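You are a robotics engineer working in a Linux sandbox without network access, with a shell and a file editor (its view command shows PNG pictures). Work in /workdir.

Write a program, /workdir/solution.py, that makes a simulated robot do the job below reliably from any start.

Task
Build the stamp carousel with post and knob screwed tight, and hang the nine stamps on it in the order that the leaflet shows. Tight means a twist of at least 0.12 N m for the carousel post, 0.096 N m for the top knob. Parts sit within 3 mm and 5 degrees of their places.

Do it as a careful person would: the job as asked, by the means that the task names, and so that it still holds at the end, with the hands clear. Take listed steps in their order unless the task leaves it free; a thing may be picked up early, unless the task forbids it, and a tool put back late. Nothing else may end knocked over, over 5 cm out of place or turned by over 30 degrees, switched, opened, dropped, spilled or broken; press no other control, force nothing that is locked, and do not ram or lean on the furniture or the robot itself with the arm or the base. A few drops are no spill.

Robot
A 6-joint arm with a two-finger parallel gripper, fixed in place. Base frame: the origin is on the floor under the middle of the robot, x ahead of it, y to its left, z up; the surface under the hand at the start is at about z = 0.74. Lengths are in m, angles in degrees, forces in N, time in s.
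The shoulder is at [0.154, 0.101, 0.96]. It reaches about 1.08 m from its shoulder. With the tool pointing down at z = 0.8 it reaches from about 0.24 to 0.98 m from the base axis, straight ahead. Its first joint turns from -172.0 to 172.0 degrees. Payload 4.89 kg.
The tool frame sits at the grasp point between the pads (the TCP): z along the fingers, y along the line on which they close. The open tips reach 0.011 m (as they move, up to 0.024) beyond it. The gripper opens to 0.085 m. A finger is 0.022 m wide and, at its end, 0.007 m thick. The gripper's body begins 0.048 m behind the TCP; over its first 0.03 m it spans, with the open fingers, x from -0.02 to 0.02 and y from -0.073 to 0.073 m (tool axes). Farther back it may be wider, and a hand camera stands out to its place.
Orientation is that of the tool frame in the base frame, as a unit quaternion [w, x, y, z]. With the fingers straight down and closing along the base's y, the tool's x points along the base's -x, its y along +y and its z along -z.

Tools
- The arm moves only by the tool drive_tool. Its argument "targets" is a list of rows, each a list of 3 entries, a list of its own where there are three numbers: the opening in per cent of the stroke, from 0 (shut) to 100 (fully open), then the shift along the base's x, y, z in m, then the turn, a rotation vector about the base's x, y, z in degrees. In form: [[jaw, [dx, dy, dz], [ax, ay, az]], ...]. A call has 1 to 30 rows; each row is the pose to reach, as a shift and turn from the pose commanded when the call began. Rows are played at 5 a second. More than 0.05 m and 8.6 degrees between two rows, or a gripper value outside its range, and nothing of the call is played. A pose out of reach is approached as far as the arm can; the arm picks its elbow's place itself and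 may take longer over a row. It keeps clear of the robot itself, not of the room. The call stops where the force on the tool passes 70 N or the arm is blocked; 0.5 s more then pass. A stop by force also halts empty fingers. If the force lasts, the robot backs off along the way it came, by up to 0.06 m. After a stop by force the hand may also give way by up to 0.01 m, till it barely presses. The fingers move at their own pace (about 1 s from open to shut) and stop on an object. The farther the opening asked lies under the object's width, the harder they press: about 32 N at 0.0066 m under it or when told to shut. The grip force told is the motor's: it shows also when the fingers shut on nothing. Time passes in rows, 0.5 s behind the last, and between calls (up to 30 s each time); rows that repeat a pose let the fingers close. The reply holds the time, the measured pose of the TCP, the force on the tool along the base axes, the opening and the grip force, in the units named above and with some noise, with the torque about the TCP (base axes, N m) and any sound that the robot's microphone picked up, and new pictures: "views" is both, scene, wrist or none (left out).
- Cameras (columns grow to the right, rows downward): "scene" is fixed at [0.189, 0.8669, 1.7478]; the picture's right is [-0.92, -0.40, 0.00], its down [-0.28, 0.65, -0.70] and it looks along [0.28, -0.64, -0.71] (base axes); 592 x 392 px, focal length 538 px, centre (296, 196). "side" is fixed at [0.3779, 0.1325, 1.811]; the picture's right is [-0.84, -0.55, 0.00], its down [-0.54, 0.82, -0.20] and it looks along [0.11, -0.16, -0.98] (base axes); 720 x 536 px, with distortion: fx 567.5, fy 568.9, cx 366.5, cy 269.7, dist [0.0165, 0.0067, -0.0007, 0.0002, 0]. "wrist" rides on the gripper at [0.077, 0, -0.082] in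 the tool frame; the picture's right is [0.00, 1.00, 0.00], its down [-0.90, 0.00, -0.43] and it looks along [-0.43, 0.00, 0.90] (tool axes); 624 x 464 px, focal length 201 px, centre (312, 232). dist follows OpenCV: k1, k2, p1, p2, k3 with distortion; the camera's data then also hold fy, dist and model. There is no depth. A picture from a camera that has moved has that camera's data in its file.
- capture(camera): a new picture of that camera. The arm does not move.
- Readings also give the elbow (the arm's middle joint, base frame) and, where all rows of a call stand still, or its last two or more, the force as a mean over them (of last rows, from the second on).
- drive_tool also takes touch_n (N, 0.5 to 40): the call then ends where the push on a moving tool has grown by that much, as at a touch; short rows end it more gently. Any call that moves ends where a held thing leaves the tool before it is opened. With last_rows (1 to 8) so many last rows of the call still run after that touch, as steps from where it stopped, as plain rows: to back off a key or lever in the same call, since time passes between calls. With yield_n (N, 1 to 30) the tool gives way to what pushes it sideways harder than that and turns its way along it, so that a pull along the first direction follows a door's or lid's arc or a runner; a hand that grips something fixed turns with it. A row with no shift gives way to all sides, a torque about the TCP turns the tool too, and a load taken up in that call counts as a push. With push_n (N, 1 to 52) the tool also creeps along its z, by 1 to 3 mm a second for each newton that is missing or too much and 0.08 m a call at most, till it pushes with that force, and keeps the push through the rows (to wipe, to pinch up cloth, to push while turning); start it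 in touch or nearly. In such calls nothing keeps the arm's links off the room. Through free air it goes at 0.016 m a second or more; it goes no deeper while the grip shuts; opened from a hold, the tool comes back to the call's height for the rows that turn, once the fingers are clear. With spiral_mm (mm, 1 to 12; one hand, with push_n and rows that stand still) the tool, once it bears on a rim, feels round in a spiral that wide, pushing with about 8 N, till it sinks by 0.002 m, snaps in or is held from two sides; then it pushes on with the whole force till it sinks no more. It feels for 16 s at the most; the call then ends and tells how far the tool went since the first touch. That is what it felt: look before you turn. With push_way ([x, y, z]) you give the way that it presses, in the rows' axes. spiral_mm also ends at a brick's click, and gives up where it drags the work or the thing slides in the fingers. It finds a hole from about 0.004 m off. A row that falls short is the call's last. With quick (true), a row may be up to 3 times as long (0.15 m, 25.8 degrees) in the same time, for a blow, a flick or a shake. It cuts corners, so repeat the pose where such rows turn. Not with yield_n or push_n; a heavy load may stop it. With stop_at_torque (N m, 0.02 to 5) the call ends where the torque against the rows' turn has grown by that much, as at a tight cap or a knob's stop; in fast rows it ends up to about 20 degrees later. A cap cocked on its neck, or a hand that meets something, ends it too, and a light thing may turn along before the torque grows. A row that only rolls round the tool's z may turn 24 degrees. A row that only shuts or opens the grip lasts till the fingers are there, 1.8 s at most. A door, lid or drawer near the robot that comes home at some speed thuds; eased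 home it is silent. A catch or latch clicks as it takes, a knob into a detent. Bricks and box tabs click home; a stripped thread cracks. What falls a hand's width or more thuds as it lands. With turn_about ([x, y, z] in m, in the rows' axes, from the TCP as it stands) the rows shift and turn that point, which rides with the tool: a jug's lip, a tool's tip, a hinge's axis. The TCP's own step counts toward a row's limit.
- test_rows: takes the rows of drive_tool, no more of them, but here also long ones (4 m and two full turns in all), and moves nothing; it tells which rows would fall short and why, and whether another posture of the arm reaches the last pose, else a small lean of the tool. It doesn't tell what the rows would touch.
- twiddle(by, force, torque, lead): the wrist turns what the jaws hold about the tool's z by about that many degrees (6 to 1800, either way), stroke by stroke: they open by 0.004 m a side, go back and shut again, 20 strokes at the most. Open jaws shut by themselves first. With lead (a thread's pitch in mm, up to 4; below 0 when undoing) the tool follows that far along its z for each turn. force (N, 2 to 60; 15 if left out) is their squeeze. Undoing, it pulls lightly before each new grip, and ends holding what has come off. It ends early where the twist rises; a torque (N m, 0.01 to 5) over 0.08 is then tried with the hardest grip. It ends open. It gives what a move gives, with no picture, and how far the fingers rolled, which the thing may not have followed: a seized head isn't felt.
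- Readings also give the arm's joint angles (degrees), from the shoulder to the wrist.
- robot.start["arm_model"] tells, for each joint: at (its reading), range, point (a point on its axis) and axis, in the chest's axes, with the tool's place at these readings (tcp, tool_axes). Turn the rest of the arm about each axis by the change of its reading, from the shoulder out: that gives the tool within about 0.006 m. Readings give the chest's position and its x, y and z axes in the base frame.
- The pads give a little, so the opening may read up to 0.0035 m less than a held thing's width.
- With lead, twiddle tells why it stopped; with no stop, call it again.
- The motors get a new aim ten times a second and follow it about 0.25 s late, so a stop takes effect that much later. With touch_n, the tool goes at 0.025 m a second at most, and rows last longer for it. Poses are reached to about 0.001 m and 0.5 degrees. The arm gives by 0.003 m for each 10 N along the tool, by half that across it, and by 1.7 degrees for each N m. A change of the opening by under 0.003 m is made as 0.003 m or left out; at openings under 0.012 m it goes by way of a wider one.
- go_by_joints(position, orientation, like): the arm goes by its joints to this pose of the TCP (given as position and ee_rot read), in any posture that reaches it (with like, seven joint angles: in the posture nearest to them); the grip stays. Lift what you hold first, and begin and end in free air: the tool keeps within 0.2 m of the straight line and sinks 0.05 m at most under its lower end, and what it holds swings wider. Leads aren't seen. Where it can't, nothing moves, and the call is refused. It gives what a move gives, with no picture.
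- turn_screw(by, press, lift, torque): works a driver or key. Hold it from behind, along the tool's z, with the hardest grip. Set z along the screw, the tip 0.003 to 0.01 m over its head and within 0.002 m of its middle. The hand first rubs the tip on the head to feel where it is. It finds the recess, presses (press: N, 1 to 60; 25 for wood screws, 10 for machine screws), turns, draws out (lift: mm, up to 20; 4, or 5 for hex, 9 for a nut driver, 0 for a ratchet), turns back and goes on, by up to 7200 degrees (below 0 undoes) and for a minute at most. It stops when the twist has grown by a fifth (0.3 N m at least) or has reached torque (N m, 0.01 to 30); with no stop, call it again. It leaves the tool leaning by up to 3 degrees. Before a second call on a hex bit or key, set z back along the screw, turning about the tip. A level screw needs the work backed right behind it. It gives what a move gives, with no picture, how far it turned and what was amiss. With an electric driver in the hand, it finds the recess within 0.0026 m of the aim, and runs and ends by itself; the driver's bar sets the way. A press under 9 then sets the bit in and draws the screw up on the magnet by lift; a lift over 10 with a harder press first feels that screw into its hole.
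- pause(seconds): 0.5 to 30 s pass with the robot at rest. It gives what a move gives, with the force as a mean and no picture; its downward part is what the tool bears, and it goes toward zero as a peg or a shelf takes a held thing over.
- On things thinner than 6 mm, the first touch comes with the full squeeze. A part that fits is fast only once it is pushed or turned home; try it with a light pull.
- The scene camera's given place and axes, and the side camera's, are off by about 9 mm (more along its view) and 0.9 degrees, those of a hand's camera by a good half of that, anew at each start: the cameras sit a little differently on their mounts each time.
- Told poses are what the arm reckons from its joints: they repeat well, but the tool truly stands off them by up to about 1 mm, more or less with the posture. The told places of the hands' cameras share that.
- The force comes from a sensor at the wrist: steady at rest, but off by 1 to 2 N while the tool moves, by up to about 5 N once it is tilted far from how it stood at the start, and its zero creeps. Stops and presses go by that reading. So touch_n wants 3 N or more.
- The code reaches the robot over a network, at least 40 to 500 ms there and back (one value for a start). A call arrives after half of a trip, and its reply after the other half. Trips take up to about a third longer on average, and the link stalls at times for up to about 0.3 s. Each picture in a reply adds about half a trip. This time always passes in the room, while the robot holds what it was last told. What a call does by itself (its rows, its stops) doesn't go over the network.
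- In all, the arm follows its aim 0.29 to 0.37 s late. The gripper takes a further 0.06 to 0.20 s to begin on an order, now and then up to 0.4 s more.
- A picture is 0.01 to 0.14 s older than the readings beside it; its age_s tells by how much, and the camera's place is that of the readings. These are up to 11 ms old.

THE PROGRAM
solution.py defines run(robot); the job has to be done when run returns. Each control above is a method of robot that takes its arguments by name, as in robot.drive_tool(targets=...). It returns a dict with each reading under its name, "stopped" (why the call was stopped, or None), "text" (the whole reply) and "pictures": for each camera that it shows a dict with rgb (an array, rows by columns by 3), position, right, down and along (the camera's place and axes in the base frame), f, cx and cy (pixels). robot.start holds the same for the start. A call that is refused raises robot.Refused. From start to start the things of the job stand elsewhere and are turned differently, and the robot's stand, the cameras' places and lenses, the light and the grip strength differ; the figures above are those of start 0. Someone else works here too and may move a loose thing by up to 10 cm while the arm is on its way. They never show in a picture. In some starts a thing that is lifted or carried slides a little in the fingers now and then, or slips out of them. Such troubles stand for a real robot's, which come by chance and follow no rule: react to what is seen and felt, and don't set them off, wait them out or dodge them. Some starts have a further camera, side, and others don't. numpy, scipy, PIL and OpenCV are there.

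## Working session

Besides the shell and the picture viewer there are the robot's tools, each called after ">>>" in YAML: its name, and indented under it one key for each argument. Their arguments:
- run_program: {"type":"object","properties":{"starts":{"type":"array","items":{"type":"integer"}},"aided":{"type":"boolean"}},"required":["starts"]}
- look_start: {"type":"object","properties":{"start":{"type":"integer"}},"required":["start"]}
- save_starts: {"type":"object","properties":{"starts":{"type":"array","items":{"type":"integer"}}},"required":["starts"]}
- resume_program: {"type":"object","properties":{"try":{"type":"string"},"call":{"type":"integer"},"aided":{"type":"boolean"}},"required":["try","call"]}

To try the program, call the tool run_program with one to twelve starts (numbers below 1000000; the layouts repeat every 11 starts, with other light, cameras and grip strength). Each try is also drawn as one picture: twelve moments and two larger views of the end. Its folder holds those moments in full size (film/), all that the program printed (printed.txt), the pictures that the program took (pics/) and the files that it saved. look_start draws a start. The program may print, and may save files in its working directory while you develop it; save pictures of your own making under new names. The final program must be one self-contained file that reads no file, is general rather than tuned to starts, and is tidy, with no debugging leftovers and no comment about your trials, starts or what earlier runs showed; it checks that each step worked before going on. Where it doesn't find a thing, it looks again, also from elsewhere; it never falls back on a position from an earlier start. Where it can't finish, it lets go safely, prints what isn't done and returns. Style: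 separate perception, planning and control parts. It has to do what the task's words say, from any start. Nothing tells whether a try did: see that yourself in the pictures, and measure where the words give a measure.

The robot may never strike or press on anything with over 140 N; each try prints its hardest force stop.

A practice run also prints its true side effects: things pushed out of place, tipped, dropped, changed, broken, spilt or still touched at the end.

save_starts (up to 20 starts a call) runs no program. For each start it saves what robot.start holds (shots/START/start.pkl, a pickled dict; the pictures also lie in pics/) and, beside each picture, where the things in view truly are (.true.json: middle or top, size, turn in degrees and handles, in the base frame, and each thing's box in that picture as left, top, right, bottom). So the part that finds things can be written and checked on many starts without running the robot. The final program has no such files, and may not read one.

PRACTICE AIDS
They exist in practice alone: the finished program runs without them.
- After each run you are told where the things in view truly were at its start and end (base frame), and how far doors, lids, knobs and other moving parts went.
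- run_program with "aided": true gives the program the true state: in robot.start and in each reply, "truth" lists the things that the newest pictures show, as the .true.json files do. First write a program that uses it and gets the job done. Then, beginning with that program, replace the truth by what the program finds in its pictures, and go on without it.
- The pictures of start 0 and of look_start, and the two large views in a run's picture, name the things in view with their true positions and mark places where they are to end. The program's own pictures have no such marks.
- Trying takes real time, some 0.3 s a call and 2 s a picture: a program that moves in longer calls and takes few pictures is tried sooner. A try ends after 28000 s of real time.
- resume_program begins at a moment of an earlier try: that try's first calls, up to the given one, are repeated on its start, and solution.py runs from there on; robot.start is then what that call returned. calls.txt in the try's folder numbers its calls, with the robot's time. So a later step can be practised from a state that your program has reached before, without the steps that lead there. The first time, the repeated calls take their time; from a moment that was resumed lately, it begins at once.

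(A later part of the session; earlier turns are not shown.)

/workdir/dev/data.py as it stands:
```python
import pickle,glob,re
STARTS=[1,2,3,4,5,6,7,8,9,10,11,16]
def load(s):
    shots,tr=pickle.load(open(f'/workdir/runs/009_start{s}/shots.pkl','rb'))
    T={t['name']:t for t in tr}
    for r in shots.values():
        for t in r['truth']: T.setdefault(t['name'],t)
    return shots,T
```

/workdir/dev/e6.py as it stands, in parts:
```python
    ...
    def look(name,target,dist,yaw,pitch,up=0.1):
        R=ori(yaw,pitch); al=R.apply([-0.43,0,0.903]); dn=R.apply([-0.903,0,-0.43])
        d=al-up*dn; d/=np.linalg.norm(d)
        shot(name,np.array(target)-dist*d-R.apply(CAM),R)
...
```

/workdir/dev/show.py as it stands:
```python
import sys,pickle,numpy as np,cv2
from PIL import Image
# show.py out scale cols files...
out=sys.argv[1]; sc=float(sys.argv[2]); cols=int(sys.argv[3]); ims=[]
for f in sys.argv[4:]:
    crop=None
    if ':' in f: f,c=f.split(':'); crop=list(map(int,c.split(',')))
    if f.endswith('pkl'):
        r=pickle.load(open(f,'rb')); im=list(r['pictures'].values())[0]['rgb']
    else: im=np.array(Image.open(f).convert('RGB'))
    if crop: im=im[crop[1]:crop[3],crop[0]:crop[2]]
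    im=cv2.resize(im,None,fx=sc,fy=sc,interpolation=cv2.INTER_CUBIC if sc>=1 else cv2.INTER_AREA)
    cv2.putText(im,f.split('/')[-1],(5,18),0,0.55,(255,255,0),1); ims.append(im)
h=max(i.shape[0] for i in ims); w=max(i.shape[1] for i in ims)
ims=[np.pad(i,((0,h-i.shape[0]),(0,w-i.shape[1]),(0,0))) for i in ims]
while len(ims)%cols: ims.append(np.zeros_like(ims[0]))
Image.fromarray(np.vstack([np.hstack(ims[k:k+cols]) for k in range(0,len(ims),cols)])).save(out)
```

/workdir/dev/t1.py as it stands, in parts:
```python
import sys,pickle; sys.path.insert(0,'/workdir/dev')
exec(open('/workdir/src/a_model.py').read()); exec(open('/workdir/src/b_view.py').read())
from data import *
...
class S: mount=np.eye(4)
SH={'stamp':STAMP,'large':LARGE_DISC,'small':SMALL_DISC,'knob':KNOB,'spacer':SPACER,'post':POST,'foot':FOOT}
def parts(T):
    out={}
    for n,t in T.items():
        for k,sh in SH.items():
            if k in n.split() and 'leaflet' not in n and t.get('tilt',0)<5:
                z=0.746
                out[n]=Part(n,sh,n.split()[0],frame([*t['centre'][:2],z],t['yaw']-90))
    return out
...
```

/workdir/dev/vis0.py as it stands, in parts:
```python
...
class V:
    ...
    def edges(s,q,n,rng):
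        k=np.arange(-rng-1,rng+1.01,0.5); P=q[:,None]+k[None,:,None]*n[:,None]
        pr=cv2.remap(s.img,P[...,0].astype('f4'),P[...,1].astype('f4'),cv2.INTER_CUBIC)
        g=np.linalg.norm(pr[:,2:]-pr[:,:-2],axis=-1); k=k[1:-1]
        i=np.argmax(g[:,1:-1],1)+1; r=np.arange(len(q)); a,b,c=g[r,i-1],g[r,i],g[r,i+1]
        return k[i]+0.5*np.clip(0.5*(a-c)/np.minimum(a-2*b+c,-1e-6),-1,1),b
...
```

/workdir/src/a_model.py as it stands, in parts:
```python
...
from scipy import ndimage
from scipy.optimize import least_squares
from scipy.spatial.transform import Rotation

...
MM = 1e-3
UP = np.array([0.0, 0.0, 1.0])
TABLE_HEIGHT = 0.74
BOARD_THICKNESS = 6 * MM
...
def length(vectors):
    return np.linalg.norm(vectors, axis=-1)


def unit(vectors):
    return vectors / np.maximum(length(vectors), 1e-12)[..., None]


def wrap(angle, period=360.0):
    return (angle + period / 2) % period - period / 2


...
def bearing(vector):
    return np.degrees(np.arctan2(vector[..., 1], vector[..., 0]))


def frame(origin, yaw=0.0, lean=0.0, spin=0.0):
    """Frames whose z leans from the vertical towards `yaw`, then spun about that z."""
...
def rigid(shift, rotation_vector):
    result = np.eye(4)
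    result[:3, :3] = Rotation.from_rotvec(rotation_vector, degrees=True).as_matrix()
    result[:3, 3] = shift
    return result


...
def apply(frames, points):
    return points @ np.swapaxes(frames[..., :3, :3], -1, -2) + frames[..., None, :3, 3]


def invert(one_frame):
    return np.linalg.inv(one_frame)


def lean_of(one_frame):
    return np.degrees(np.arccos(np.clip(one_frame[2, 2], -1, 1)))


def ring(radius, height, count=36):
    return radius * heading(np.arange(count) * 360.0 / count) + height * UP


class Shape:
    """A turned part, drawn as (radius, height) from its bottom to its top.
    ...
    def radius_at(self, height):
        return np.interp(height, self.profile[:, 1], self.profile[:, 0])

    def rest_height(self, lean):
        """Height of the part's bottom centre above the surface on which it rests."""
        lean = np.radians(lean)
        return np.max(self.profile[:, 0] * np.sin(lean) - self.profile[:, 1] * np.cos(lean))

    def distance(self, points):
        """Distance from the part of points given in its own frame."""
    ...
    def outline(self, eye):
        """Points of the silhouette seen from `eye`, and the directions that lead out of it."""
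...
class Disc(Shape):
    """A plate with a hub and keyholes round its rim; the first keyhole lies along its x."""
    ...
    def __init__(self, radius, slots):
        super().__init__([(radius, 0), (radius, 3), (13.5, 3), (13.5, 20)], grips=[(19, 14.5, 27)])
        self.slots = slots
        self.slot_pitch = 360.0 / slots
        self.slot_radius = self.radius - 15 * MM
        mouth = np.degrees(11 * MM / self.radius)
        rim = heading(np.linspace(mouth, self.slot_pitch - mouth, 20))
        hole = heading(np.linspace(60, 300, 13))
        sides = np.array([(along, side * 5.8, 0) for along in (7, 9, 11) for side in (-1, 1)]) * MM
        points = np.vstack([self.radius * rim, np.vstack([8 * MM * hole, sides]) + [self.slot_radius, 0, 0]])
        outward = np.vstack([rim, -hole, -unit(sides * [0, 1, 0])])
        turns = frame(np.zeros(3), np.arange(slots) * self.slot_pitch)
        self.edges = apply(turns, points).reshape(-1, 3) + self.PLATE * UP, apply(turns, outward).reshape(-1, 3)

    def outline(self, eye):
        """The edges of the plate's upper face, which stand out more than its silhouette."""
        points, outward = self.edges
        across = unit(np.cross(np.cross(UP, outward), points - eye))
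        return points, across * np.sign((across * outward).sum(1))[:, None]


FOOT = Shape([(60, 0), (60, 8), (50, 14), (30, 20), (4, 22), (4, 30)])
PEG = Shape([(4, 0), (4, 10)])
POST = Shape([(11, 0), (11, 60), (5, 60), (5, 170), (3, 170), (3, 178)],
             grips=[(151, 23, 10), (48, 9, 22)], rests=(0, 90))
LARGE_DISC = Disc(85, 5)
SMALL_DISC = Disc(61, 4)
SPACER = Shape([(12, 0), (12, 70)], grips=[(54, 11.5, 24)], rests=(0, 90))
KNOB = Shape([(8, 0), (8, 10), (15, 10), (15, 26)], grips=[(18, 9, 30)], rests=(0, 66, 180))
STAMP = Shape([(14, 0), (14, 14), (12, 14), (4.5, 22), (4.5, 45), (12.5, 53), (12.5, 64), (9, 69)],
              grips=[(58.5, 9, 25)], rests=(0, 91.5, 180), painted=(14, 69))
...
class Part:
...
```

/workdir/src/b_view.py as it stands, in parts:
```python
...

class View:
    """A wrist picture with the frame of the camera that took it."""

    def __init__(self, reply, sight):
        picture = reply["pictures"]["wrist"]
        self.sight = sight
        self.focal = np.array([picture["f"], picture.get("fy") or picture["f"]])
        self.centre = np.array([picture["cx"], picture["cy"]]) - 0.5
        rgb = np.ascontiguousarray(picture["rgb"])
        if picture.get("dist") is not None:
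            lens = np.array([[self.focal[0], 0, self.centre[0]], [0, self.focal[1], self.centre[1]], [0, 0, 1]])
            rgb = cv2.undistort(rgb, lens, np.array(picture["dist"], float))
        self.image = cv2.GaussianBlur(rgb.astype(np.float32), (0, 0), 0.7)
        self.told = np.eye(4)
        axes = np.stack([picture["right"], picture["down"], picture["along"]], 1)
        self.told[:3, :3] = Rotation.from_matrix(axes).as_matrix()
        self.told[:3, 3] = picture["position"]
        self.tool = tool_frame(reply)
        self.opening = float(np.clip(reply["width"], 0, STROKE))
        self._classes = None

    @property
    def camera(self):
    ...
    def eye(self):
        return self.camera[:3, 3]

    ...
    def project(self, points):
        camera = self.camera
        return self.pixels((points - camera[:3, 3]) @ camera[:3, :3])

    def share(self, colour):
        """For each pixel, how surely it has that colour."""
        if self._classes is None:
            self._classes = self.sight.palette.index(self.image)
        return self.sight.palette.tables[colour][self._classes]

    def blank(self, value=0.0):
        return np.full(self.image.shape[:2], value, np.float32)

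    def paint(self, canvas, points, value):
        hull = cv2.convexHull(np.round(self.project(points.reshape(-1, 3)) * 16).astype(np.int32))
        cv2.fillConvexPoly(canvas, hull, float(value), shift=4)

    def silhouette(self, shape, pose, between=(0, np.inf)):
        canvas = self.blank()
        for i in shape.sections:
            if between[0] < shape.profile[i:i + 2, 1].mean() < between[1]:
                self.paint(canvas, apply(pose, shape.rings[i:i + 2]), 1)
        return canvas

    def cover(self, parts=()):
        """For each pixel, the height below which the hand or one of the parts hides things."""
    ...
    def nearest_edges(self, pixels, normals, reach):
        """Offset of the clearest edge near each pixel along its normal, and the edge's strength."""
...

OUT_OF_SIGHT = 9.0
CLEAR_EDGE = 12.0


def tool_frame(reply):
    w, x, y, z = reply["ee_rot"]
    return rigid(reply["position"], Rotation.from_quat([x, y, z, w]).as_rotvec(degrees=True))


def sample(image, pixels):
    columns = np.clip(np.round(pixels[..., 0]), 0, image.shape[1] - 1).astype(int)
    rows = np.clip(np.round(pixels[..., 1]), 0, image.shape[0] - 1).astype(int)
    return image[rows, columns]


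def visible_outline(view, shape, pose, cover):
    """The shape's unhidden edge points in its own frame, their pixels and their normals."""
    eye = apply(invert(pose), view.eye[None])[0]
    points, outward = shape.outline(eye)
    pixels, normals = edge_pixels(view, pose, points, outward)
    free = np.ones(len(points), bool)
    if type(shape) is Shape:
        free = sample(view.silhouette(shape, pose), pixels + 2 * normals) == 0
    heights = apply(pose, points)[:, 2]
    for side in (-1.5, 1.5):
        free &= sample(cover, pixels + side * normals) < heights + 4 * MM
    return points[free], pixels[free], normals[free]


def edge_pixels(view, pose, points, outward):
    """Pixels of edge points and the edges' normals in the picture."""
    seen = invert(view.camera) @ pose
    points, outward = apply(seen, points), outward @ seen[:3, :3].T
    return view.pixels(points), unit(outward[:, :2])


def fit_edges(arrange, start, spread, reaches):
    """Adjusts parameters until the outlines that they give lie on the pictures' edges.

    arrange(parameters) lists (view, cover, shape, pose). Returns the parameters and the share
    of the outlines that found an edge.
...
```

```bash
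cd /workdir && cat > dev/t3.py <<'E'
exec(open('/workdir/dev/t1.py').read().split("if __name__")[0])
from scipy.optimize import minimize
cal=pickle.load(open('/workdir/dev/cal.pkl','rb'))
items={k:[] for k in SH}
for st in (11,1,5,3,7,9):
    sh,T=load(st); P=parts(T); sg=S(); sg.mount=cal[st][0]
    for n,p in P.items(): p.pose=cal[st][1][n]
    for k in sh:
        if k.startswith(('cal','s')):
            v=View(sh[k],sg)
            for p in P.values():
                key=[q for q in SH if SH[q] is p.shape][0]
                if length(p.middle-v.eye)<0.30 and length(v.project(p.middle)-v.centre)<230 and len(items[key])<70 and (key!='stamp' or p.colour in('red','yellow','pink','blue','white') and np.random.rand()<.5):
                    items[key].append((v,v.cover([q for q in P.values() if q is not p]),p.pose))
def tune(key,make,x0,iters=5):
    x=np.array(x0,float)
    for it in range(iters):
        sh0=Shape(make(x)); rows=[];rhs=[]
        pr0=np.array(make(x),float); dP=[np.array(make(x+e),float)-pr0 for e in np.eye(len(x))]
        s=np.r_[0,np.cumsum(length(np.diff(pr0,axis=0)))]; ss=np.linspace(0,s[-1],2000); dense=np.stack([np.interp(ss,s,pr0[:,j]) for j in (0,1)],1)
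        for v,c,pose in items[key]:
            pts,px,n=visible_outline(v,sh0,pose,c)
            if not len(pts): continue
            o,w=v.nearest_edges(px,n,2); rz=np.stack([length(pts[:,:2]),pts[:,2]],1)*1e3
            si=ss[np.argmin(length(rz[:,None]-dense[None]),1)]; way=unit(pts*[1,1,0])
            J=[]
            for d in dP:
                dd=(np.interp(si,s,d[:,0])[:,None]*way+np.interp(si,s,d[:,1])[:,None]*UP)*1e-3
                J.append(((v.project(apply(pose,pts+dd))-px)*n).sum(1))
            g=w>10; rows.append(np.stack(J,1)[g]); rhs.append(o[g])
        J=np.vstack(rows); r=np.concatenate(rhs); d=np.zeros(len(x))
        for _ in range(6):
            w=1/(1+((r-J@d)/0.4)**2); d=np.linalg.solve(J.T@(w[:,None]*J)+np.eye(len(x))*1,J.T@(w*r))
        x+=d
    print(key,len(items[key]),np.round(make(x),1).tolist(),'mad %.2f'%np.median(abs(r-J@d)))
tune('stamp',lambda x:[(x[0],0),(x[1],x[2]),(x[1],x[3]),(12,x[3]),(x[4],x[5]),(x[4],x[6]),(x[7],x[8]),(x[7],x[9]),(x[10],69)],[13,14,3,14,4.2,22,45,12.5,52,63,8])
tune('spacer',lambda x:[(x[0],0),(x[0],x[1])],[11,70])
tune('foot',lambda x:[(x[0],0),(x[0],x[1]),(x[2],14),(30,20),(4,22),(4,30)],[60,6,48])
tune('knob',lambda x:[(x[0],0),(x[0],x[1]-2),(x[2],x[1]),(x[2],x[3]),(x[4],26)],[8,10,15,22,11])
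tune('post',lambda x:[(x[0],0),(x[0],x[1]),(x[2],x[1]),(x[2],x[3]),(x[4],x[3]),(x[4],x[5])],[11,60,5,170,3,178])
E
python3 dev/t3.py; python3 dev/show.py viz/a.png 4 4 runs/010_start0/k0.pkl:252,200,372,330 runs/010_start0/k1.pkl:252,200,372,330 runs/010_start0/k2.pkl:252,220,372,350 runs/008_start0/h1a.pkl:252,200,372,330
```

```text
stamp 41 [[13.0, 0.0], [13.9, 2.5], [13.9, 13.5], [12.0, 13.5], [4.4, 22.9], [4.4, 43.1], [12.4, 52.4], [12.4, 63.4], [7.4, 69.0]] mad 0.29
spacer 28 [[11.4, 0.0], [11.4, 67.4]] mad 0.48
foot 42 [[59.8, 0.0], [59.8, 10.8], [48.0, 14.0], [30.0, 20.0], [4.0, 22.0], [4.0, 30.0]] mad 0.17
knob 12 [[9.7, 0.0], [9.7, 8.7], [14.9, 10.7], [14.9, 21.2], [10.4, 26.0]] mad 0.18
post 30 [[11.0, 0.0], [11.0, 58.2], [4.7, 58.2], [4.7, 169.4], [2.5, 169.4], [2.5, 176.3]] mad 0.19
```

View /workdir/viz/a.png

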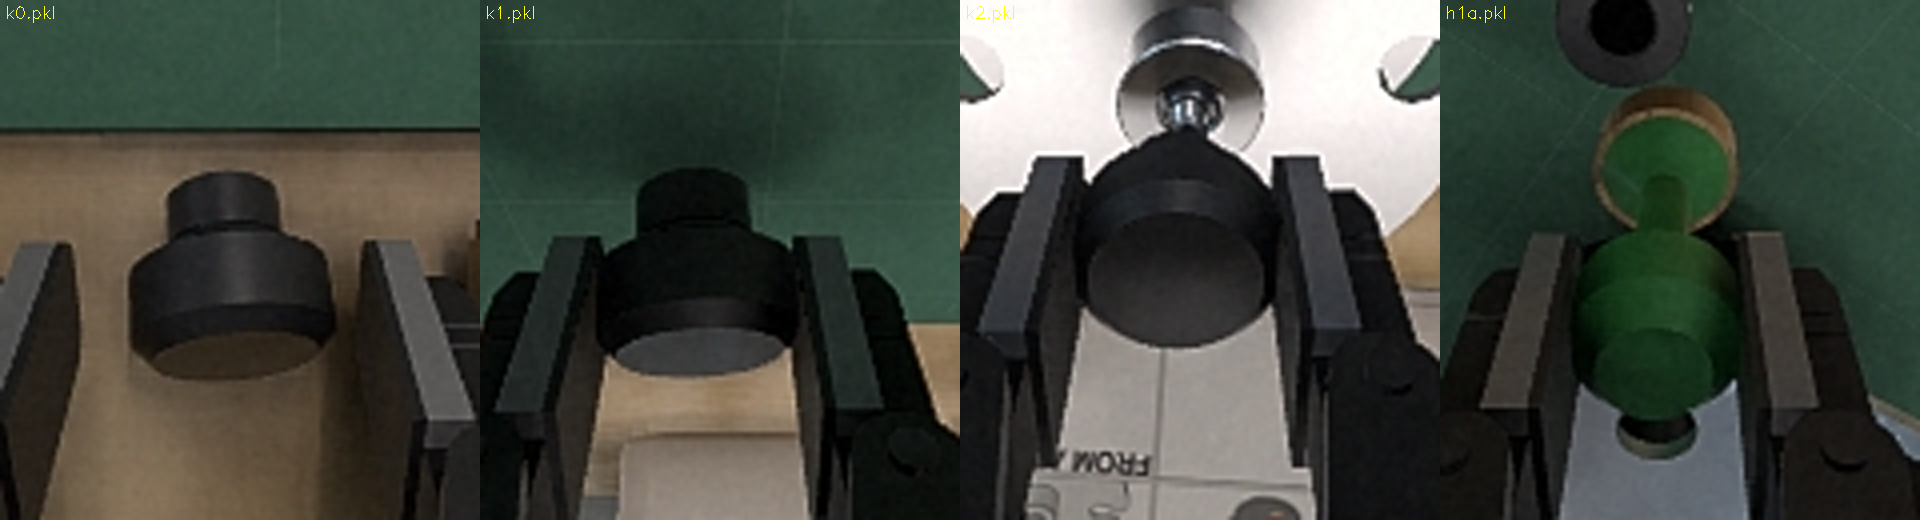

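```bash
cd /workdir && python3 - <<'E'
s=open('src/a_model.py').read()
s=s.replace("[(60, 0), (60, 8), (50, 14), (30, 20), (4, 22), (4, 30)]","[(60, 0), (60, 11), (30, 20), (4, 22), (4, 30)]")
s=s.replace("Shape([(12, 0), (12, 70)]","Shape([(11.5, 0), (11.5, 70)]")
s=s.replace("[(8, 0), (8, 10), (15, 10), (15, 26)], grips=[(18, 9, 30)]","[(9, 0), (9, 9), (15, 13), (15, 22), (11.5, 26)], grips=[(17.5, 9, 30)]")
s=s.replace("[(14, 0), (14, 14), (12, 14), (4.5, 22), (4.5, 45), (12.5, 53), (12.5, 64), (9, 69)]","[(13, 0), (14, 2.5), (14, 14), (12, 14), (4.5, 23), (4.5, 44), (12.5, 53), (12.5, 64), (8, 69)]")
s=s.replace("Disc(61, 4)","Disc(61, 4)").replace("8 * MM * hole","7.5 * MM * hole").replace("side * 5.8","side * 5.4")
open('src/a_model.py','w').write(s)
E
cat > dev/t4.py <<'E'
exec(open('/workdir/dev/t1.py').read().split("if __name__")[0])
cal=pickle.load(open('/workdir/dev/cal.pkl','rb'))
import collections
out={}
for st in STARTS:
    sh,T=load(st); P=parts(T); sg=S(); sg.mount=cal[st][0]; D=collections.defaultdict(list)
    for n,p in P.items(): p.pose=cal[st][1][n]
    F=P['carousel foot'].pose[:3,3]; bm=[]
    for k in sh:
        if k.startswith(('cal','s')):
            v=View(sh[k],sg); call=cv2.dilate(v.cover(P.values()),np.ones((5,5)))
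            def region(x0,x1,y0,y1):
                m=v.blank(); pts=F+np.array([[x,y,0] for x in(x0,x1) for y in(y0,y1)])
                X,Y=np.meshgrid(np.arange(x0,x1,.006),np.arange(y0,y1,.006)); q=v.project(F+np.stack([X,Y,0*X],-1).reshape(-1,3))
                return sample(v.image,q[sample(call,q)==0])
            b=region(-.15,.13,-.34,.34); D['board'].append(b); bm.append(np.median(b,0))
            D['wood'].append(region(-.215,-.18,-.4,.4));D['wood'].append(region(-.15,.0,-.46,-.36)[::2])
            for p in P.values():
                c=v.cover([q for q in P.values() if q is not p])
                m=cv2.erode(v.silhouette(p.shape,p.pose,(0.044,1) if p.shape is STAMP else (0,1)),np.ones((5,5)))>0
                key=p.colour if p.shape is STAMP else [q for q in SH if SH[q] is p.shape][0]
                D[key].append(v.image[m&(c==0)])
    out[st]={k:np.vstack(x) for k,x in D.items()}; bm=np.array(bm)
    print(st,np.median(out[st]['board'],0).round(),'view spread',(bm[:,1].min().round(),bm[:,1].max().round()),'wood',np.median(out[st]['wood'],0).round(),(np.median(out[st]['wood'],0)/np.median(out[st]['board'],0)).round(2))
pickle.dump(out,open('/workdir/dev/col.pkl','wb'))
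E
python3 dev/t4.py; cat > dev/t5.py <<'E'
import pickle,numpy as np,cv2
from PIL import Image
out=pickle.load(open('/workdir/dev/col.pkl','rb'))
REF=np.array([62,96,82.])
col=dict(board=(0,90,60),wood=(200,170,120),red=(255,0,0),orange=(255,130,0),yellow=(230,230,0),green=(0,255,0),blue=(0,60,255),pink=(255,120,200),purple=(140,0,220),teal=(0,220,220),white=(255,255,255),knob=(120,120,120),spacer=(90,90,90),foot=(150,150,150))
im=np.zeros((800,1600,3),'u1')+20; rng=np.random.default_rng(0)
for k,c in col.items():
    A=[]
    for st in out:
        if k in out[st] and len(out[st][k]):
            x=out[st][k]; x=x[rng.integers(0,len(x),500)]; ok=x.max(1)<250; x=x*REF/np.median(out[st]['board'],0); A.append(x[ok])
    x=np.vstack(A); L=np.log(x+4); u=L[:,0]-L[:,1]; w=L[:,2]-L[:,1]; b=L.mean(1)
    im[np.clip(330-w*190,0,799).astype(int),np.clip(350+u*230,0,799).astype(int)]=c
    im[np.clip(790-(b-2.5)*250,0,799).astype(int),np.clip(1150+u*230,800,1599).astype(int)]=c
    print(k,np.median(x,0).round(),'u %.2f w %.2f'%(np.median(u),np.median(w)),'sd',np.round([1.48*np.median(abs(a-np.median(a))) for a in(u,w)],2),'b',np.exp(np.percentile(b,[1,10,50,90,99])).round())
Image.fromarray(im).save('/workdir/viz/a.png')
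E
python3 dev/t5.py
```

```text
1 [71. 99. 79.] view spread (np.float32(94.0), np.float32(105.0)) wood [174. 139. 103.] [2.46 1.4  1.31]
2 [46. 73. 58.] view spread (np.float32(70.0), np.float32(79.0)) wood [121. 103.  77.] [2.61 1.42 1.33]
3 [56. 85. 71.] view spread (np.float32(80.0), np.float32(101.0)) wood [142. 121.  95.] [2.56 1.43 1.34]
4 [54. 86. 74.] view spread (np.float32(81.0), np.float32(98.0)) wood [129. 116.  92.] [2.41 1.34 1.24]
5 [ 67. 104.  86.] view spread (np.float32(97.0), np.float32(113.0)) wood [163. 143. 110.] [2.44 1.37 1.28]
6 [47. 75. 62.] view spread (np.float32(69.0), np.float32(80.0)) wood [134. 117.  93.] [2.84 1.57 1.5 ]
7 [62. 98. 83.] view spread (np.float32(87.0), np.float32(105.0)) wood [147. 131. 102.] [2.38 1.33 1.23]
8 [102. 155. 132.] view spread (np.float32(144.0), np.float32(167.0)) wood [244. 214. 172.] [2.39 1.38 1.31]
9 [53. 87. 76.] view spread (np.float32(80.0), np.float32(94.0)) wood [141. 129. 106.] [2.64 1.48 1.39]
10 [ 74. 120. 105.] view spread (np.float32(109.0), np.float32(130.0)) wood [179. 165. 133.] [2.41 1.37 1.27]
11 [63. 96. 79.] view spread (np.float32(92.0), np.float32(102.0)) wood [151. 128.  97.] [2.4  1.34 1.23]
16 [62. 99. 83.] view spread (np.float32(86.0), np.float32(113.0)) wood [146. 129. 101.] [2.34 1.3  1.21]
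board [62. 96. 82.] u -0.42 w -0.15 sd [0.01 0.01] b [60. 71. 83. 93. 99.]
wood [154. 133. 106.] u 0.14 w -0.22 sd [0.02 0.03] b [ 97. 115. 134. 154. 172.]
red [147.  44.  42.] u 1.14 w -0.05 sd [0.13 0.06] b [ 33.  45.  70.  88. 112.]
orange [171.  93.  32.] u 0.59 w -0.99 sd [0.03 0.2 ] b [ 48.  59.  85. 101. 123.]
yellow [176. 148.  35.] u 0.17 w -1.37 sd [0.03 0.19] b [ 50.  66. 103. 128. 152.]
green [ 46. 107.  59.] u -0.80 w -0.58 sd [0.1  0.05] b [ 47.  55.  71.  88. 111.]
blue [ 45.  78. 146.] u -0.52 w 0.60 sd [0.11 0.04] b [ 45.  59.  84. 106. 127.]
pink [165. 100. 129.] u 0.49 w 0.24 sd [0.03 0.02] b [ 86. 102. 133. 154. 174.]
purple [ 93.  59. 128.] u 0.42 w 0.73 sd [0.05 0.07] b [ 50.  62.  92. 113. 134.]
teal [ 37. 113. 116.] u -1.04 w 0.02 sd [0.18 0.02] b [ 42.  54.  83. 105. 129.]
white [173. 172. 174.] u 0.01 w 0.01 sd [0.02 0.02] b [116. 139. 177. 208. 226.]
knob [45. 47. 50.] u -0.03 w 0.03 sd [0.06 0.04] b [14. 25. 51. 71. 83.]
spacer [22. 29. 27.] u -0.14 w -0.03 sd [0.18 0.08] b [  6.  20.  30.  62. 104.]
foot [55. 57. 60.] u -0.02 w 0.05 sd [0.02 0.02] b [ 36.  48.  61.  84. 106.]
```

View /workdir/viz/a.png

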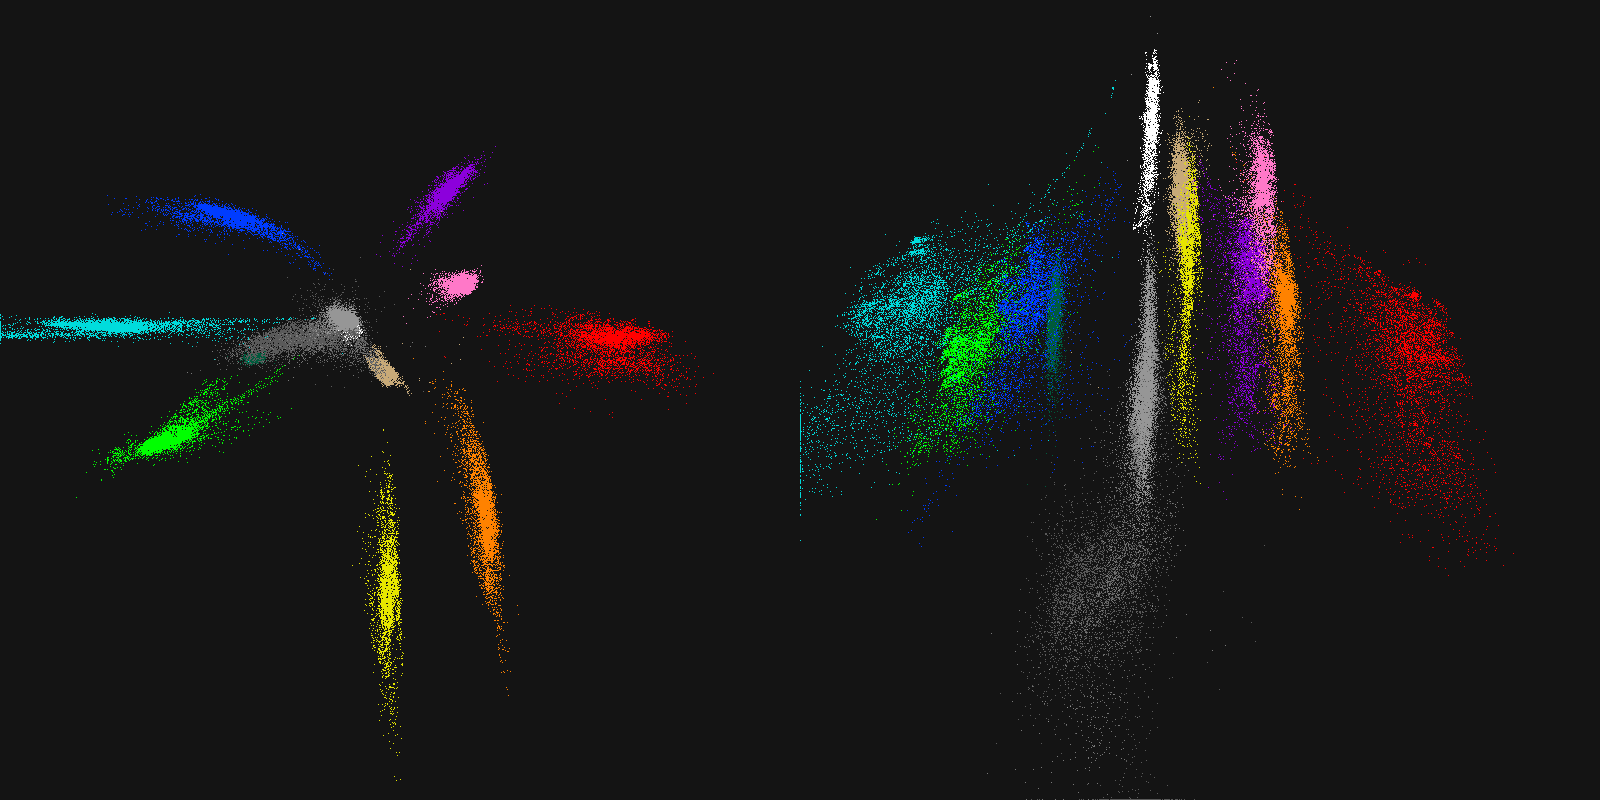

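```bash
cd /workdir && python3 - <<'E'
s=open('src/a_model.py').read()
s=s.replace("from scipy.optimize import least_squares\n","from scipy.spatial import cKDTree\n")
open('src/a_model.py','w').write(s)
s=open('src/b_view.py').read()
s=s.replace('''class View:
    """A wrist''','''OUT_OF_SIGHT = 9.0
CLEAR_EDGE = 12.0
BOARD_COLOUR = (62, 96, 82)
# Name: tints in the light that gives BOARD_COLOUR, darkest and brightest shade, gloss.
COLOURS = {
    "board": ([BOARD_COLOUR], 0.5, 1.4, 0),
    "wood": ([(154, 133, 106), (135, 103, 66)], 0.45, 1.4, 0),
    "black": ([(50, 52, 55), (14, 24, 20)], 0.05, 1.6, 0),
    "white": ([(173, 172, 174), (160, 172, 190)], 0.55, 2.4, 0),
    "red": ([(150, 38, 36)], 0.35, 1.4, 40),
    "orange": ([(171, 90, 24)], 0.45, 1.4, 30),
    "yellow": ([(176, 148, 26)], 0.45, 1.4, 30),
    "green": ([(40, 107, 54)], 0.4, 1.4, 24),
    "teal": ([(26, 113, 116)], 0.4, 1.4, 30),
    "blue": ([(38, 76, 148)], 0.35, 1.4, 40),
    "purple": ([(91, 54, 130)], 0.35, 1.4, 36),
    "pink": ([(165, 98, 128)], 0.45, 1.4, 24),
}


class Palette:
    """Names each pixel's colour, with the work board as the reference for light and cast."""

    STEP = 4

    def __init__(self, board_colour):
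        gain = np.asarray(board_colour) / BOARD_COLOUR
        swatches, labels = [], []
        for label, (tints, darkest, brightest, gloss) in enumerate(COLOURS.values()):
            for tint, shade, shine in itertools.product(
                    tints, np.geomspace(darkest, brightest, 40), np.linspace(0, gloss, 1 + gloss // 10)):
                swatches.append(np.minimum((np.array(tint) * shade + shine) * gain, 255))
                labels.append(label)
        levels = np.sqrt(np.arange(self.STEP / 2, 256, self.STEP))
        cube = np.stack(np.meshgrid(levels, levels, levels, indexing="ij"), -1)
        _, nearest = cKDTree(np.sqrt(swatches)).query(cube, distance_upper_bound=1.5)
        self.table = np.array(labels + [len(COLOURS)], np.uint8)[nearest]

    def labels(self, image):
        cells = np.clip(image, 0, 255).astype(int) // self.STEP
        return self.table[cells[..., 0], cells[..., 1], cells[..., 2]]


@dataclass
class Sight:
    """What has been learnt about the camera: how it sits on its mount, and its colours."""
    mount: np.ndarray
    palette: Palette = None


class View:
    """A wrist''',1)
s=s.replace('''OUT_OF_SIGHT = 9.0
CLEAR_EDGE = 12.0


def tool_frame''','''def tool_frame''')
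s=s.replace("self._classes = None\n\n","self._shares = {}\n\n")
a=s.index("    def share("); b=s.index("    def blank(")
s=s[:a]+'''    def share(self, colour):
        """For each pixel, how surely it has that colour. A mirror shows as unlike its surroundings."""
        if colour not in self._shares:
            if colour == "mirror":
                around = cv2.medianBlur(np.clip(self.image, 0, 255).astype(np.uint8), 25)
                share = np.clip(length(self.image - around) / 25 - 0.2, 0, 1)
            else:
                share = self.sight.palette.labels(self.image) == list(COLOURS).index(colour)
            self._shares[colour] = cv2.GaussianBlur(share.astype(np.float32), (0, 0), 1.0)
        return self._shares[colour]

'''+s[b:]
s=s.replace('''    def blank(self, value=0.0):
        return np.full(self.image.shape[:2], value, np.float32)
''','''    def blank(self):
        return np.zeros(self.image.shape[:2], np.float32)
''')
s=s.replace('''    def silhouette(self, shape, pose, between=(0, np.inf)):
        canvas = self.blank()
        for i in shape.sections:
            if between[0] < shape.profile[i:i + 2, 1].mean() < between[1]:
                self.paint(canvas, apply(pose, shape.rings[i:i + 2]), 1)
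''','''    def silhouette(self, shape, pose):
        canvas = self.blank()
        for i in shape.sections:
            self.paint(canvas, apply(pose, shape.rings[i:i + 2]), 1)
''')
open('src/b_view.py','w').write(s)
E
cat > src/c_find.py <<'E'


def probes(shape, poses, eye):
    """For each pose, points that lie on the part's colour and points that lie just beside it."""
    origins, axes = poses[:, None, :3, 3], poses[:, None, :3, 2]
    if isinstance(shape, Disc):
        on = np.vstack([ring(share * shape.radius, 3 * MM, count) for share, count in ((0.5, 6), (0.93, 19))])
        return apply(poses, on), apply(poses, ring(shape.radius + 6 * MM, 0, 19))
    ray = unit(origins + axes * shape.height / 2 - eye)
    sideways = unit(np.cross(axes, ray) + 1e-6)
    lengthways = np.cross(ray, sideways)
    low, high = np.minimum(shape.painted, shape.height)
    heights = np.linspace(low, high, 19)[1::2, None]
    spine, radii = origins + heights * axes, shape.radius_at(heights)
    if shape is FOOT:
        turns = ring(1.0, 0.0, 16)
        return origins + (shape.radius - 5 * MM) * turns + 10 * MM * UP, origins + (shape.radius + 7 * MM) * turns
    on = [spine + side * radii * sideways for side in (-0.65, 0, 0.65)]
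    beside = [spine + side * (shape.radius + 4 * MM) * sideways for side in (-1, 1)]
    facing = np.abs((axes * ray).sum(-1, keepdims=True))
    for height, way in ((0, -1), (shape.height, 1)):
        end = origins + height * axes + way * (facing * shape.radius + 4 * MM) * lengthways
        beside += [end + side * shape.radius * sideways for side in (-0.7, -0.25, 0.25, 0.7)]
        if low <= height <= high:
            on.append(origins + height * axes + way * (0.7 * facing * shape.radius_at(height) - 2 * MM) * lengthways)
    return np.concatenate(on, 1), np.concatenate(beside, 1)


def colour_at(looks, colour, points_of):
    """How much of that colour the unhidden points show, and how many points are unhidden."""
    hits = seen = 0.0
    for view, cover in looks:
        points = points_of(view)
        pixels = view.project(points)
        weights = (sample(cover, pixels) < points[..., 2]) * np.minimum(0.3 / length(points - view.eye), 1) ** 2
        hits = hits + (weights * sample(view.share(colour), pixels)).mean(-1)
        seen = seen + weights.mean(-1)
    return hits / (seen + 0.02), seen


def likeness(looks, part, poses):
    """Near 1 where the pictures show the part's colour within its outline and not beside it."""
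    points = {view: probes(part.shape, poses, view.eye) for view, _ in looks}
    on, seen = colour_at(looks, part.colour, lambda view: points[view][0])
    beside, _ = colour_at(looks, part.colour, lambda view: points[view][1])
    return (on - beside) * np.minimum(seen / 0.2, 1)


def looks_at(views, place, others):
    """The views that have a place well within the picture, with what covers it in each."""
    return [(view, view.cover(others)) for view in views
            if np.all(np.abs(view.project(place) - view.centre) < view.centre - 4)]


def best_spin(looks, disc, pose):
    """The disc's pose, spun so that its keyholes lie on edges."""
    spins = np.arange(0, disc.slot_pitch, 1.5)
    poses, scores = pose @ frame(np.zeros(3), spins), np.zeros(len(spins))
    in_holes = length(disc.edges[0][:, :2]) < disc.radius - 2 * MM
    for view, cover in looks:
        for i, spun in enumerate(poses):
            points, outward = (v[in_holes] for v in disc.outline(apply(invert(spun), view.eye[None])[0]))
            pixels, normals = edge_pixels(view, spun, points, outward)
            steps = np.minimum(view.steps(pixels, normals, 1.0)[1].max(1), 40)
            scores[i] += (steps - 10) @ (sample(cover, pixels) < spun[2, 3] + 7 * MM)
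    return poses[np.argmax(scores)]


def settle(looks, shape, pose, reaches=(4, 3, 2, 1.5)):
    """Fits a resting part to the pictures' edges. Returns its pose and the edges' support."""
    lying = 30 < lean_of(pose) < 150
    pivot = pose[:3, 3] + pose[:3, 2] * shape.height / 2
    tipping = unit(np.cross(UP, pose[:3, 2]))

    def posed(x):
        return rigid(pivot + x[:3], x[3] * UP + x[4] * tipping) @ frame(-pivot) @ pose

    spread = [10 * MM, 10 * MM, (1.5 if lying else 0.05) * MM, 15, 2.0 if lying else 1e-3]
    fitted, support = fit_edges(lambda x: [(*look, shape, posed(x)) for look in looks], np.zeros(5), spread, reaches)
    return posed(fitted), support


def search(views, part, others, places):
    """Looks for a part at rest on any of the places. Returns its pose and a rating up to 2."""
    shape, looks = part.shape, [(view, view.cover(others)) for view in views]
    key = shape.grips[0, 0] if shape is STAMP else shape.height / 2 if shape is not POST else 110 * MM
    wide = shape.radius > 30 * MM
    best = None, 0.0
    for lean in shape.rests:
        lift = shape.rest_height(lean) + key * np.cos(np.radians(lean))
        keys = places + lift * UP
        core = keys[:, None] + ring(0.7 * shape.radius if wide else 3 * MM, 0, 5)
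        halo = keys[:, None] + ring(shape.radius + 9 * MM, 0, 7)
        inner, seen = colour_at(looks, part.colour, lambda view: core)
        promise = (inner - 0.7 * colour_at(looks, part.colour, lambda view: halo)[0]) * np.minimum(seen / 0.2, 1)
        for other in others:
            promise[other.shape.distance(apply(invert(other.pose), keys)) < 3 * MM] = 0
        order = np.argsort(-promise)[:3000 if lean % 180 == 0 else 300]
        keys = keys[order[promise[order] > 0.1]]
        if not len(keys):
            continue
        yaws = np.arange(0, 360, 4 if shape is POST else 10) if lean % 180 else np.zeros(1)
        poses = (frame(keys[:, None], yaws, lean) @ frame(-key * UP)).reshape(-1, 4, 4)
        pose = poses[np.argmax(likeness(looks, part, poses))]
        near = sorted(looks, key=lambda look: length(look[0].eye - pose[:3, 3]))[:5]
        if isinstance(shape, Disc):
            pose = best_spin(near, shape, pose)
        pose, support = settle(near, shape, pose)
        rating = likeness(looks, part, pose[None])[0] + support - (0.15 if lean == 180 else 0)
        if rating > best[1]:
            best = pose, rating
    return best


def calibrate(sight, views, parts, height, free):
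    """Fits the camera's seat on its mount, the board's height and the parts' places together.

    free: how far the seat may change, as three shifts and three turns about the tool's axes.
    Returns the board's height.
    """
    mount, to_camera = sight.mount, views[0].told[:3, :3].T @ views[0].tool[:3, :3]
    looks = [looks_at(views, part.middle, [p for p in parts if p is not part]) for part in parts]
    poses = [part.pose for part in parts]

    def arrange(x):
        sight.mount = mount @ rigid(to_camera @ x[:3], to_camera @ x[3:6])
        for part, pose, (dx, dy, spin) in zip(parts, poses, x[7:].reshape(-1, 3)):
            part.pose = frame([dx, dy, x[6]]) @ pose @ frame(np.zeros(3), spin)
        return [(*look, part.shape, part.pose) for part, seen in zip(parts, looks) for look in seen]

    spread = [*free, free[2]] + [8 * MM, 8 * MM, 2] * len(parts)
    fitted, support = fit_edges(arrange, np.zeros(len(spread)), spread, (12, 9, 6, 4, 2.5, 1.5, 1.5))
    arrange(fitted)
    return height + fitted[6], support


def grid(low, high, step):
    xs, ys = (np.arange(low[i], high[i], step) for i in range(2))
    return np.stack(np.meshgrid(xs, ys, [0.0], indexing="ij"), -1)[:, :, 0]


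def largest_patch(mask):
    patches, count = ndimage.label(mask)
    return patches == 1 + np.argmax(np.bincount(patches.ravel(), minlength=2)[1:]) if count else mask


def find_board(view):
    """The green board's colour and the corners of what the view shows of it, or None."""
    points = grid((0.1, -1.0), (1.3, 1.0), 4 * MM) + (TABLE_HEIGHT + BOARD_THICKNESS) * UP
    pixels = view.project(points)
    colours = sample(view.image, pixels)
    red, green, blue = np.moveaxis(colours, -1, 0)
    mask = (green > 1.22 * red) & (green > 1.04 * blue) & (green > 30) & (sample(view.cover(), pixels) == 0)
    mask = largest_patch(ndimage.binary_opening(mask, iterations=2))
    if mask.sum() < 600:
        return None
    corners = cv2.boxPoints(cv2.minAreaRect(points[mask][:, :2].astype(np.float32)))
    return np.median(colours[mask], 0), corners.astype(float)


class Bench:
    """The board, the bare table round it, and how high the things beyond may stand."""

    CELL = 5 * MM

    def __init__(self, corners, height):
        self.height = height
        self.centre = np.append(corners.mean(0), height)
        sides = sorted(np.diff(corners[:3], axis=0), key=length)
        self.half = length(np.array(sides)) / 2
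        self.board = frame(self.centre * [1, 1, 0], wrap(bearing(sides[0]), 180))
        self.cells = grid(self.centre - (0.45, 0.85, 0), self.centre + (0.6, 0.85, 0), self.CELL)
        self.bare = self.inset(self.cells) > -0.10
        self.relief = self.surface(self.cells)

    def inset(self, points):
        """How far within the board's edge the points lie."""
        return (self.half - np.abs(apply(invert(self.board), points)[..., :2])).min(-1)

    def surface(self, points):
        return self.height - BOARD_THICKNESS * (self.inset(points) < 0)

    def _look_up(self, values, points):
        return sample(values, ((points - self.cells[0, 0]) / self.CELL)[..., 1::-1])

    def clearance(self, points):
        """Height of the points over the table and what stands beyond its bare part."""
        return points[..., 2] - self._look_up(self.relief, points)

    def places(self, step, near=None, within=np.inf):
        """Points of the board and the bare table where a part could rest."""
        points = grid(self.cells[0, 0], self.cells[-1, -1], step).reshape(-1, 3)
        points = points[self._look_up(self.bare, points)]
        if near is not None:
            points = points[length((points - near)[:, :2]) < within]
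        return points + np.outer(self.surface(points), UP)

    def survey(self, views):
        """Marks the bare table. The leaflet leans back behind it; other things count as walls."""
        points = self.cells + self.surface(self.cells)[..., None] * UP
        ground, paper = np.zeros((2,) + points.shape[:2], bool)
        for view in views:
            pixels = view.project(points)
            shown = (sample(view.cover(), pixels) == 0) & (length(points - view.eye) < 0.6)
            ground |= shown & (sample(view.share("wood") + view.share("board"), pixels) > 0.7)
            paper |= shown & (sample(view.share("white"), pixels) > 0.7)
        ground = ndimage.binary_opening(ground | (self.inset(points) > 0), iterations=2)
        self.bare = ndimage.binary_fill_holes(largest_patch(ground))
        beyond = ndimage.distance_transform_edt(~self.bare) * self.CELL
        rise = np.where(self.bare, 0, np.minimum(0.11 + 0.5 * beyond, 0.2))
        rise = ndimage.maximum_filter(rise, 9)
        depth = self._leaflet_depth(paper & ~self.bare)
        if depth is not None:
            rise = np.where(np.isnan(depth), rise, np.clip(1.8 * (depth + 0.01), 0, 0.28))
        self.relief = self.surface(self.cells) + rise

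    def _leaflet_depth(self, paper):
        """How far each cell lies behind the leaflet's lower edge; NaN away from the leaflet."""
        ahead, across = np.moveaxis(apply(invert(self.board), self.cells)[..., :2], -1, 0)
        paper = largest_patch(ndimage.binary_closing(paper, iterations=2) & (ahead > self.half[0]) & (np.abs(across) < self.half[1]))
        columns = np.flatnonzero(paper.sum(0) > 6)
        if len(columns) < 20:
            return None
        front = paper[:, columns].argmax(0), columns
        slopes = np.linspace(-0.4, 0.4, 81)[:, None]
        starts = ahead[front] - slopes * across[front]
        inliers = np.abs(starts - np.percentile(starts, 25, axis=1, keepdims=True)) < 1.2 * self.CELL
        on_edge = inliers[np.argmax(inliers.sum(1))]
        edge = np.polyfit(across[front][on_edge], ahead[front][on_edge], 1)
        depth = ahead - np.polyval(edge, across)
        low, high = np.percentile(across[front][on_edge], [0, 100]) + np.array([-0.04, 0.04])
        return np.where((across > low) & (across < high) & (depth > -0.03), depth, np.nan)
E
cat > dev/load.py <<'E'
import sys,pickle,time,glob; sys.path.insert(0,'/workdir/dev')
from PIL import Image
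for f in sorted(glob.glob('/workdir/src/[a-z]_*.py')): exec(compile(open(f).read(),f,'exec'))
def draw(v,ps,sc=4,crop=None):
    im=cv2.resize(v.image.clip(0,255).astype('u1'),None,fx=sc,fy=sc,interpolation=cv2.INTER_CUBIC)
    for p in ps:
        pts,px,n=visible_outline(v,p.shape,p.pose,v.cover([q for q in ps if q is not p]))
        for q in px: cv2.circle(im,tuple(np.round((q+0.5)*sc-0.5).astype(int).tolist()),1 if sc>2 else 0,(255,0,255),-1)
    if crop: im=im[crop[1]*sc:crop[3]*sc,crop[0]*sc:crop[2]*sc]
    return im
def sheet(ims,cols,out='/workdir/viz/a.png'):
    h=max(i.shape[0] for i in ims); w=max(i.shape[1] for i in ims)
    ims=[np.pad(i,((0,h-i.shape[0]),(0,w-i.shape[1]),(0,0))) for i in ims]
    while len(ims)%cols: ims.append(np.zeros_like(ims[0]))
    Image.fromarray(np.vstack([np.hstack(ims[k:k+cols]) for k in range(0,len(ims),cols)])).save(out)
TN={'foot':'carousel foot','post':'carousel post','large disc':'large slotted disc','small disc':'small slotted disc','spacer':'spacer tube','knob':'top knob'}
def tname(n): return TN.get(n,n.split()[0]+' wooden stamp')
E
cat > dev/t6.py <<'E'
exec(open('/workdir/dev/load.py').read())
from data import *
ims=[]
for st in STARTS:
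    t0=time.time()
    sh,T=load(st); sg=Sight(np.eye(4)); V={k:View(r,sg) for k,r in sh.items()}
    col,corners=find_board(V['first']); sg.palette=Palette(col); B=Bench(corners,0.746)
    vs=[V[k] for k in('first','s0','s3','jaw50')]
    B.survey(vs+[V['leafA']])
    ps=[Part('foot',FOOT,'black'),Part('large disc',LARGE_DISC,'white'),Part('small disc',SMALL_DISC,'white')]+[Part(c+' stamp',STAMP,c) for c in 'red orange yellow green blue pink purple teal white'.split()]+[Part('spacer',SPACER,'black'),Part('knob',KNOB,'black'),Part('post',POST,'mirror')]
    found=[]; txt=''; pl=B.places(0.004); F=None
    for p in ps:
        p.pose,r=search(vs,p,found,pl)
        if p.pose is None: txt+=f' {p.name} NONE'; continue
        found.append(p); t=T[tname(p.name)]; e=(p.middle-t['centre'])[:2]*1e3
        if F is None: F=e
        bad=length(e-F)>(4 if t['tilt']<5 else 8) or abs(lean_of(p.pose)-t['tilt'])>10
        txt+=f" {p.name[:3]} {r:.1f}"+(f"!!{(e-F).round()} {lean_of(p.pose):.0f}" if bad else '')
    print(st,(B.half*2).round(3),txt,'%.1fs'%(time.time()-t0))
    im=np.zeros(B.bare.shape+(3,),'u1'); im[...,0]=np.clip((B.relief-0.74)*900,0,255); im[...,1]=B.bare*90+(B.inset(B.cells)>0)*60; ims.append(im)
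sheet(ims,4)
E
python3 dev/t6.py
```

```text
1 [0.3   0.696]  foo 1.4 lar 1.5 sma 1.4 red 1.8 ora 1.4 yel 1.5 gre 1.5 blu 1.6 pin 1.5 pur 1.6 tea 1.4 whi 1.4 spa 1.6 kno 1.8 pos 0.8!![ -35. -396.] 91 21.3s
2 [0.308 0.7  ]  foo 1.4 lar 1.6 sma 1.5 red 1.3!![-1.  1.] 180 ora 1.6 yel 1.6 gre 1.7 blu 1.5 pin 1.7 pur 1.7 tea 1.5 whi 1.8 spa 1.6 kno 1.7!![2. 1.] 65 pos 0.9!![  34. -393.] 91 20.1s
3 [0.304 0.704]  foo 1.4 lar 1.4!![-2.  4.] 0 sma 1.4 red 1.1 ora 1.5 yel 1.4 gre 1.5 blu 1.5!![-1. -4.] 0 pin 1.5 pur 1.7 tea 1.6!![-0. -5.] 0 whi 1.5 spa 1.5 kno 1.7!![ 3. -1.] 65 pos 1.0!![ 55. -47.] 89 18.7s
4 [0.304 0.716]  foo 1.5 lar 1.6 sma 1.2!![ 24. 499.] 0 red 1.7 ora 1.7 yel 1.6 gre 1.6 blu 1.6 pin 1.6 pur 1.4 tea 1.6 whi 1.5 spa 1.7 kno 1.3 pos 1.3 18.4s
5 [0.304 0.72 ]  foo 1.6 lar 1.7 sma 1.9 red 1.8 ora 1.8 yel 1.6 gre 1.8 blu 1.8 pin 1.8 pur 1.8 tea 1.4 whi 1.7 spa 1.9 kno 1.9 pos 0.9!![-200.  160.] 0 17.8s
6 [0.3   0.692]  foo 1.4 lar 1.7 sma 1.6 red 1.5 ora 1.6 yel 1.4 gre 1.4 blu 1.7 pin 1.6 pur 1.6 tea 1.4 whi 1.6 spa 1.6 kno 1.8!![ 6. -1.] 66 pos 0.7!![ -32. -391.] 88 19.4s
7 [0.312 0.732]  foo 1.2 lar 1.0!![1. 6.] 0 sma 1.2!![-2. -5.] 0 red 1.6 ora 1.4!![-5.  3.] 0 yel 1.4!![-5. -0.] 0 gre 1.4 blu 1.6 pin 1.4!![-3.  4.] 0 pur 1.6 tea 1.3!![-4.  1.] 0 whi 1.5!![-5.  1.] 0 spa 1.6!![-4. -2.] 0 kno 1.4 pos 1.0!![  27. -398.] 92 15.8s
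8 [0.298 0.677]  foo 1.1 lar 0.7!![-4. -4.] 0 sma 0.4!![ 11. 401.] 0 red 1.4!![ 5. -2.] 0 ora 1.3!![ 4. -1.] 0 yel 1.2!![4. 3.] 0 gre 1.3!![7. 2.] 0 blu 1.4!![ 6. -2.] 0 pin 1.4!![ 5. -1.] 0 pur 1.2 tea 1.0!![6. 5.] 0 whi 1.0!![ 131. -634.] 92 spa 1.5!![-183. -832.] 90 kno 1.5!![ 6. -3.] 67 pos 0.7!![-138. -492.] 87 15.6s
9 [0.3   0.692]  foo 1.5 lar 1.6 sma 1.1!![-77. 408.] 0 red 1.5 ora 1.4 yel 1.5 gre 1.4 blu 1.4 pin 1.7 pur 1.7 tea 1.5 whi 1.6 spa 1.5 kno 1.8 pos 0.6!![  30. -389.] 90 15.8s
10 [0.304 0.696]  foo 1.4 lar 1.6 sma 1.0!![ 23. 367.] 0 red 1.1 ora 1.4 yel 1.3!![4. 3.] 0 gre 1.5 blu 1.1!![6. 1.] 0 pin 1.5 pur 1.5!![3. 3.] 0 tea 1.3!![ 3. -2.] 0 whi 1.6 spa 1.6!![-185. -830.] 90 kno 1.6 pos 0.8!![ 52. -13.] 94 16.4s
11 [0.3   0.692]  foo 1.7 lar 1.9 sma 1.2!![-14. 401.] 0 red 1.7 ora 1.7 yel 1.6 gre 1.6 blu 1.6 pin 1.8 pur 1.6 tea 1.6 whi 1.6 spa 1.8 kno 1.5!![0. 2.] 0 pos 1.4 19.5s
16 [0.304 0.724]  foo 1.3 lar 1.4 sma 1.3!![-1. -6.] 0 red 1.5 ora 1.7 yel 1.5 gre 1.6 blu 1.6 pin 1.6 pur 1.4 tea 1.2 whi 1.6 spa 1.7 kno 1.5 pos 0.9!![  34. -394.] 92 17.4s
```

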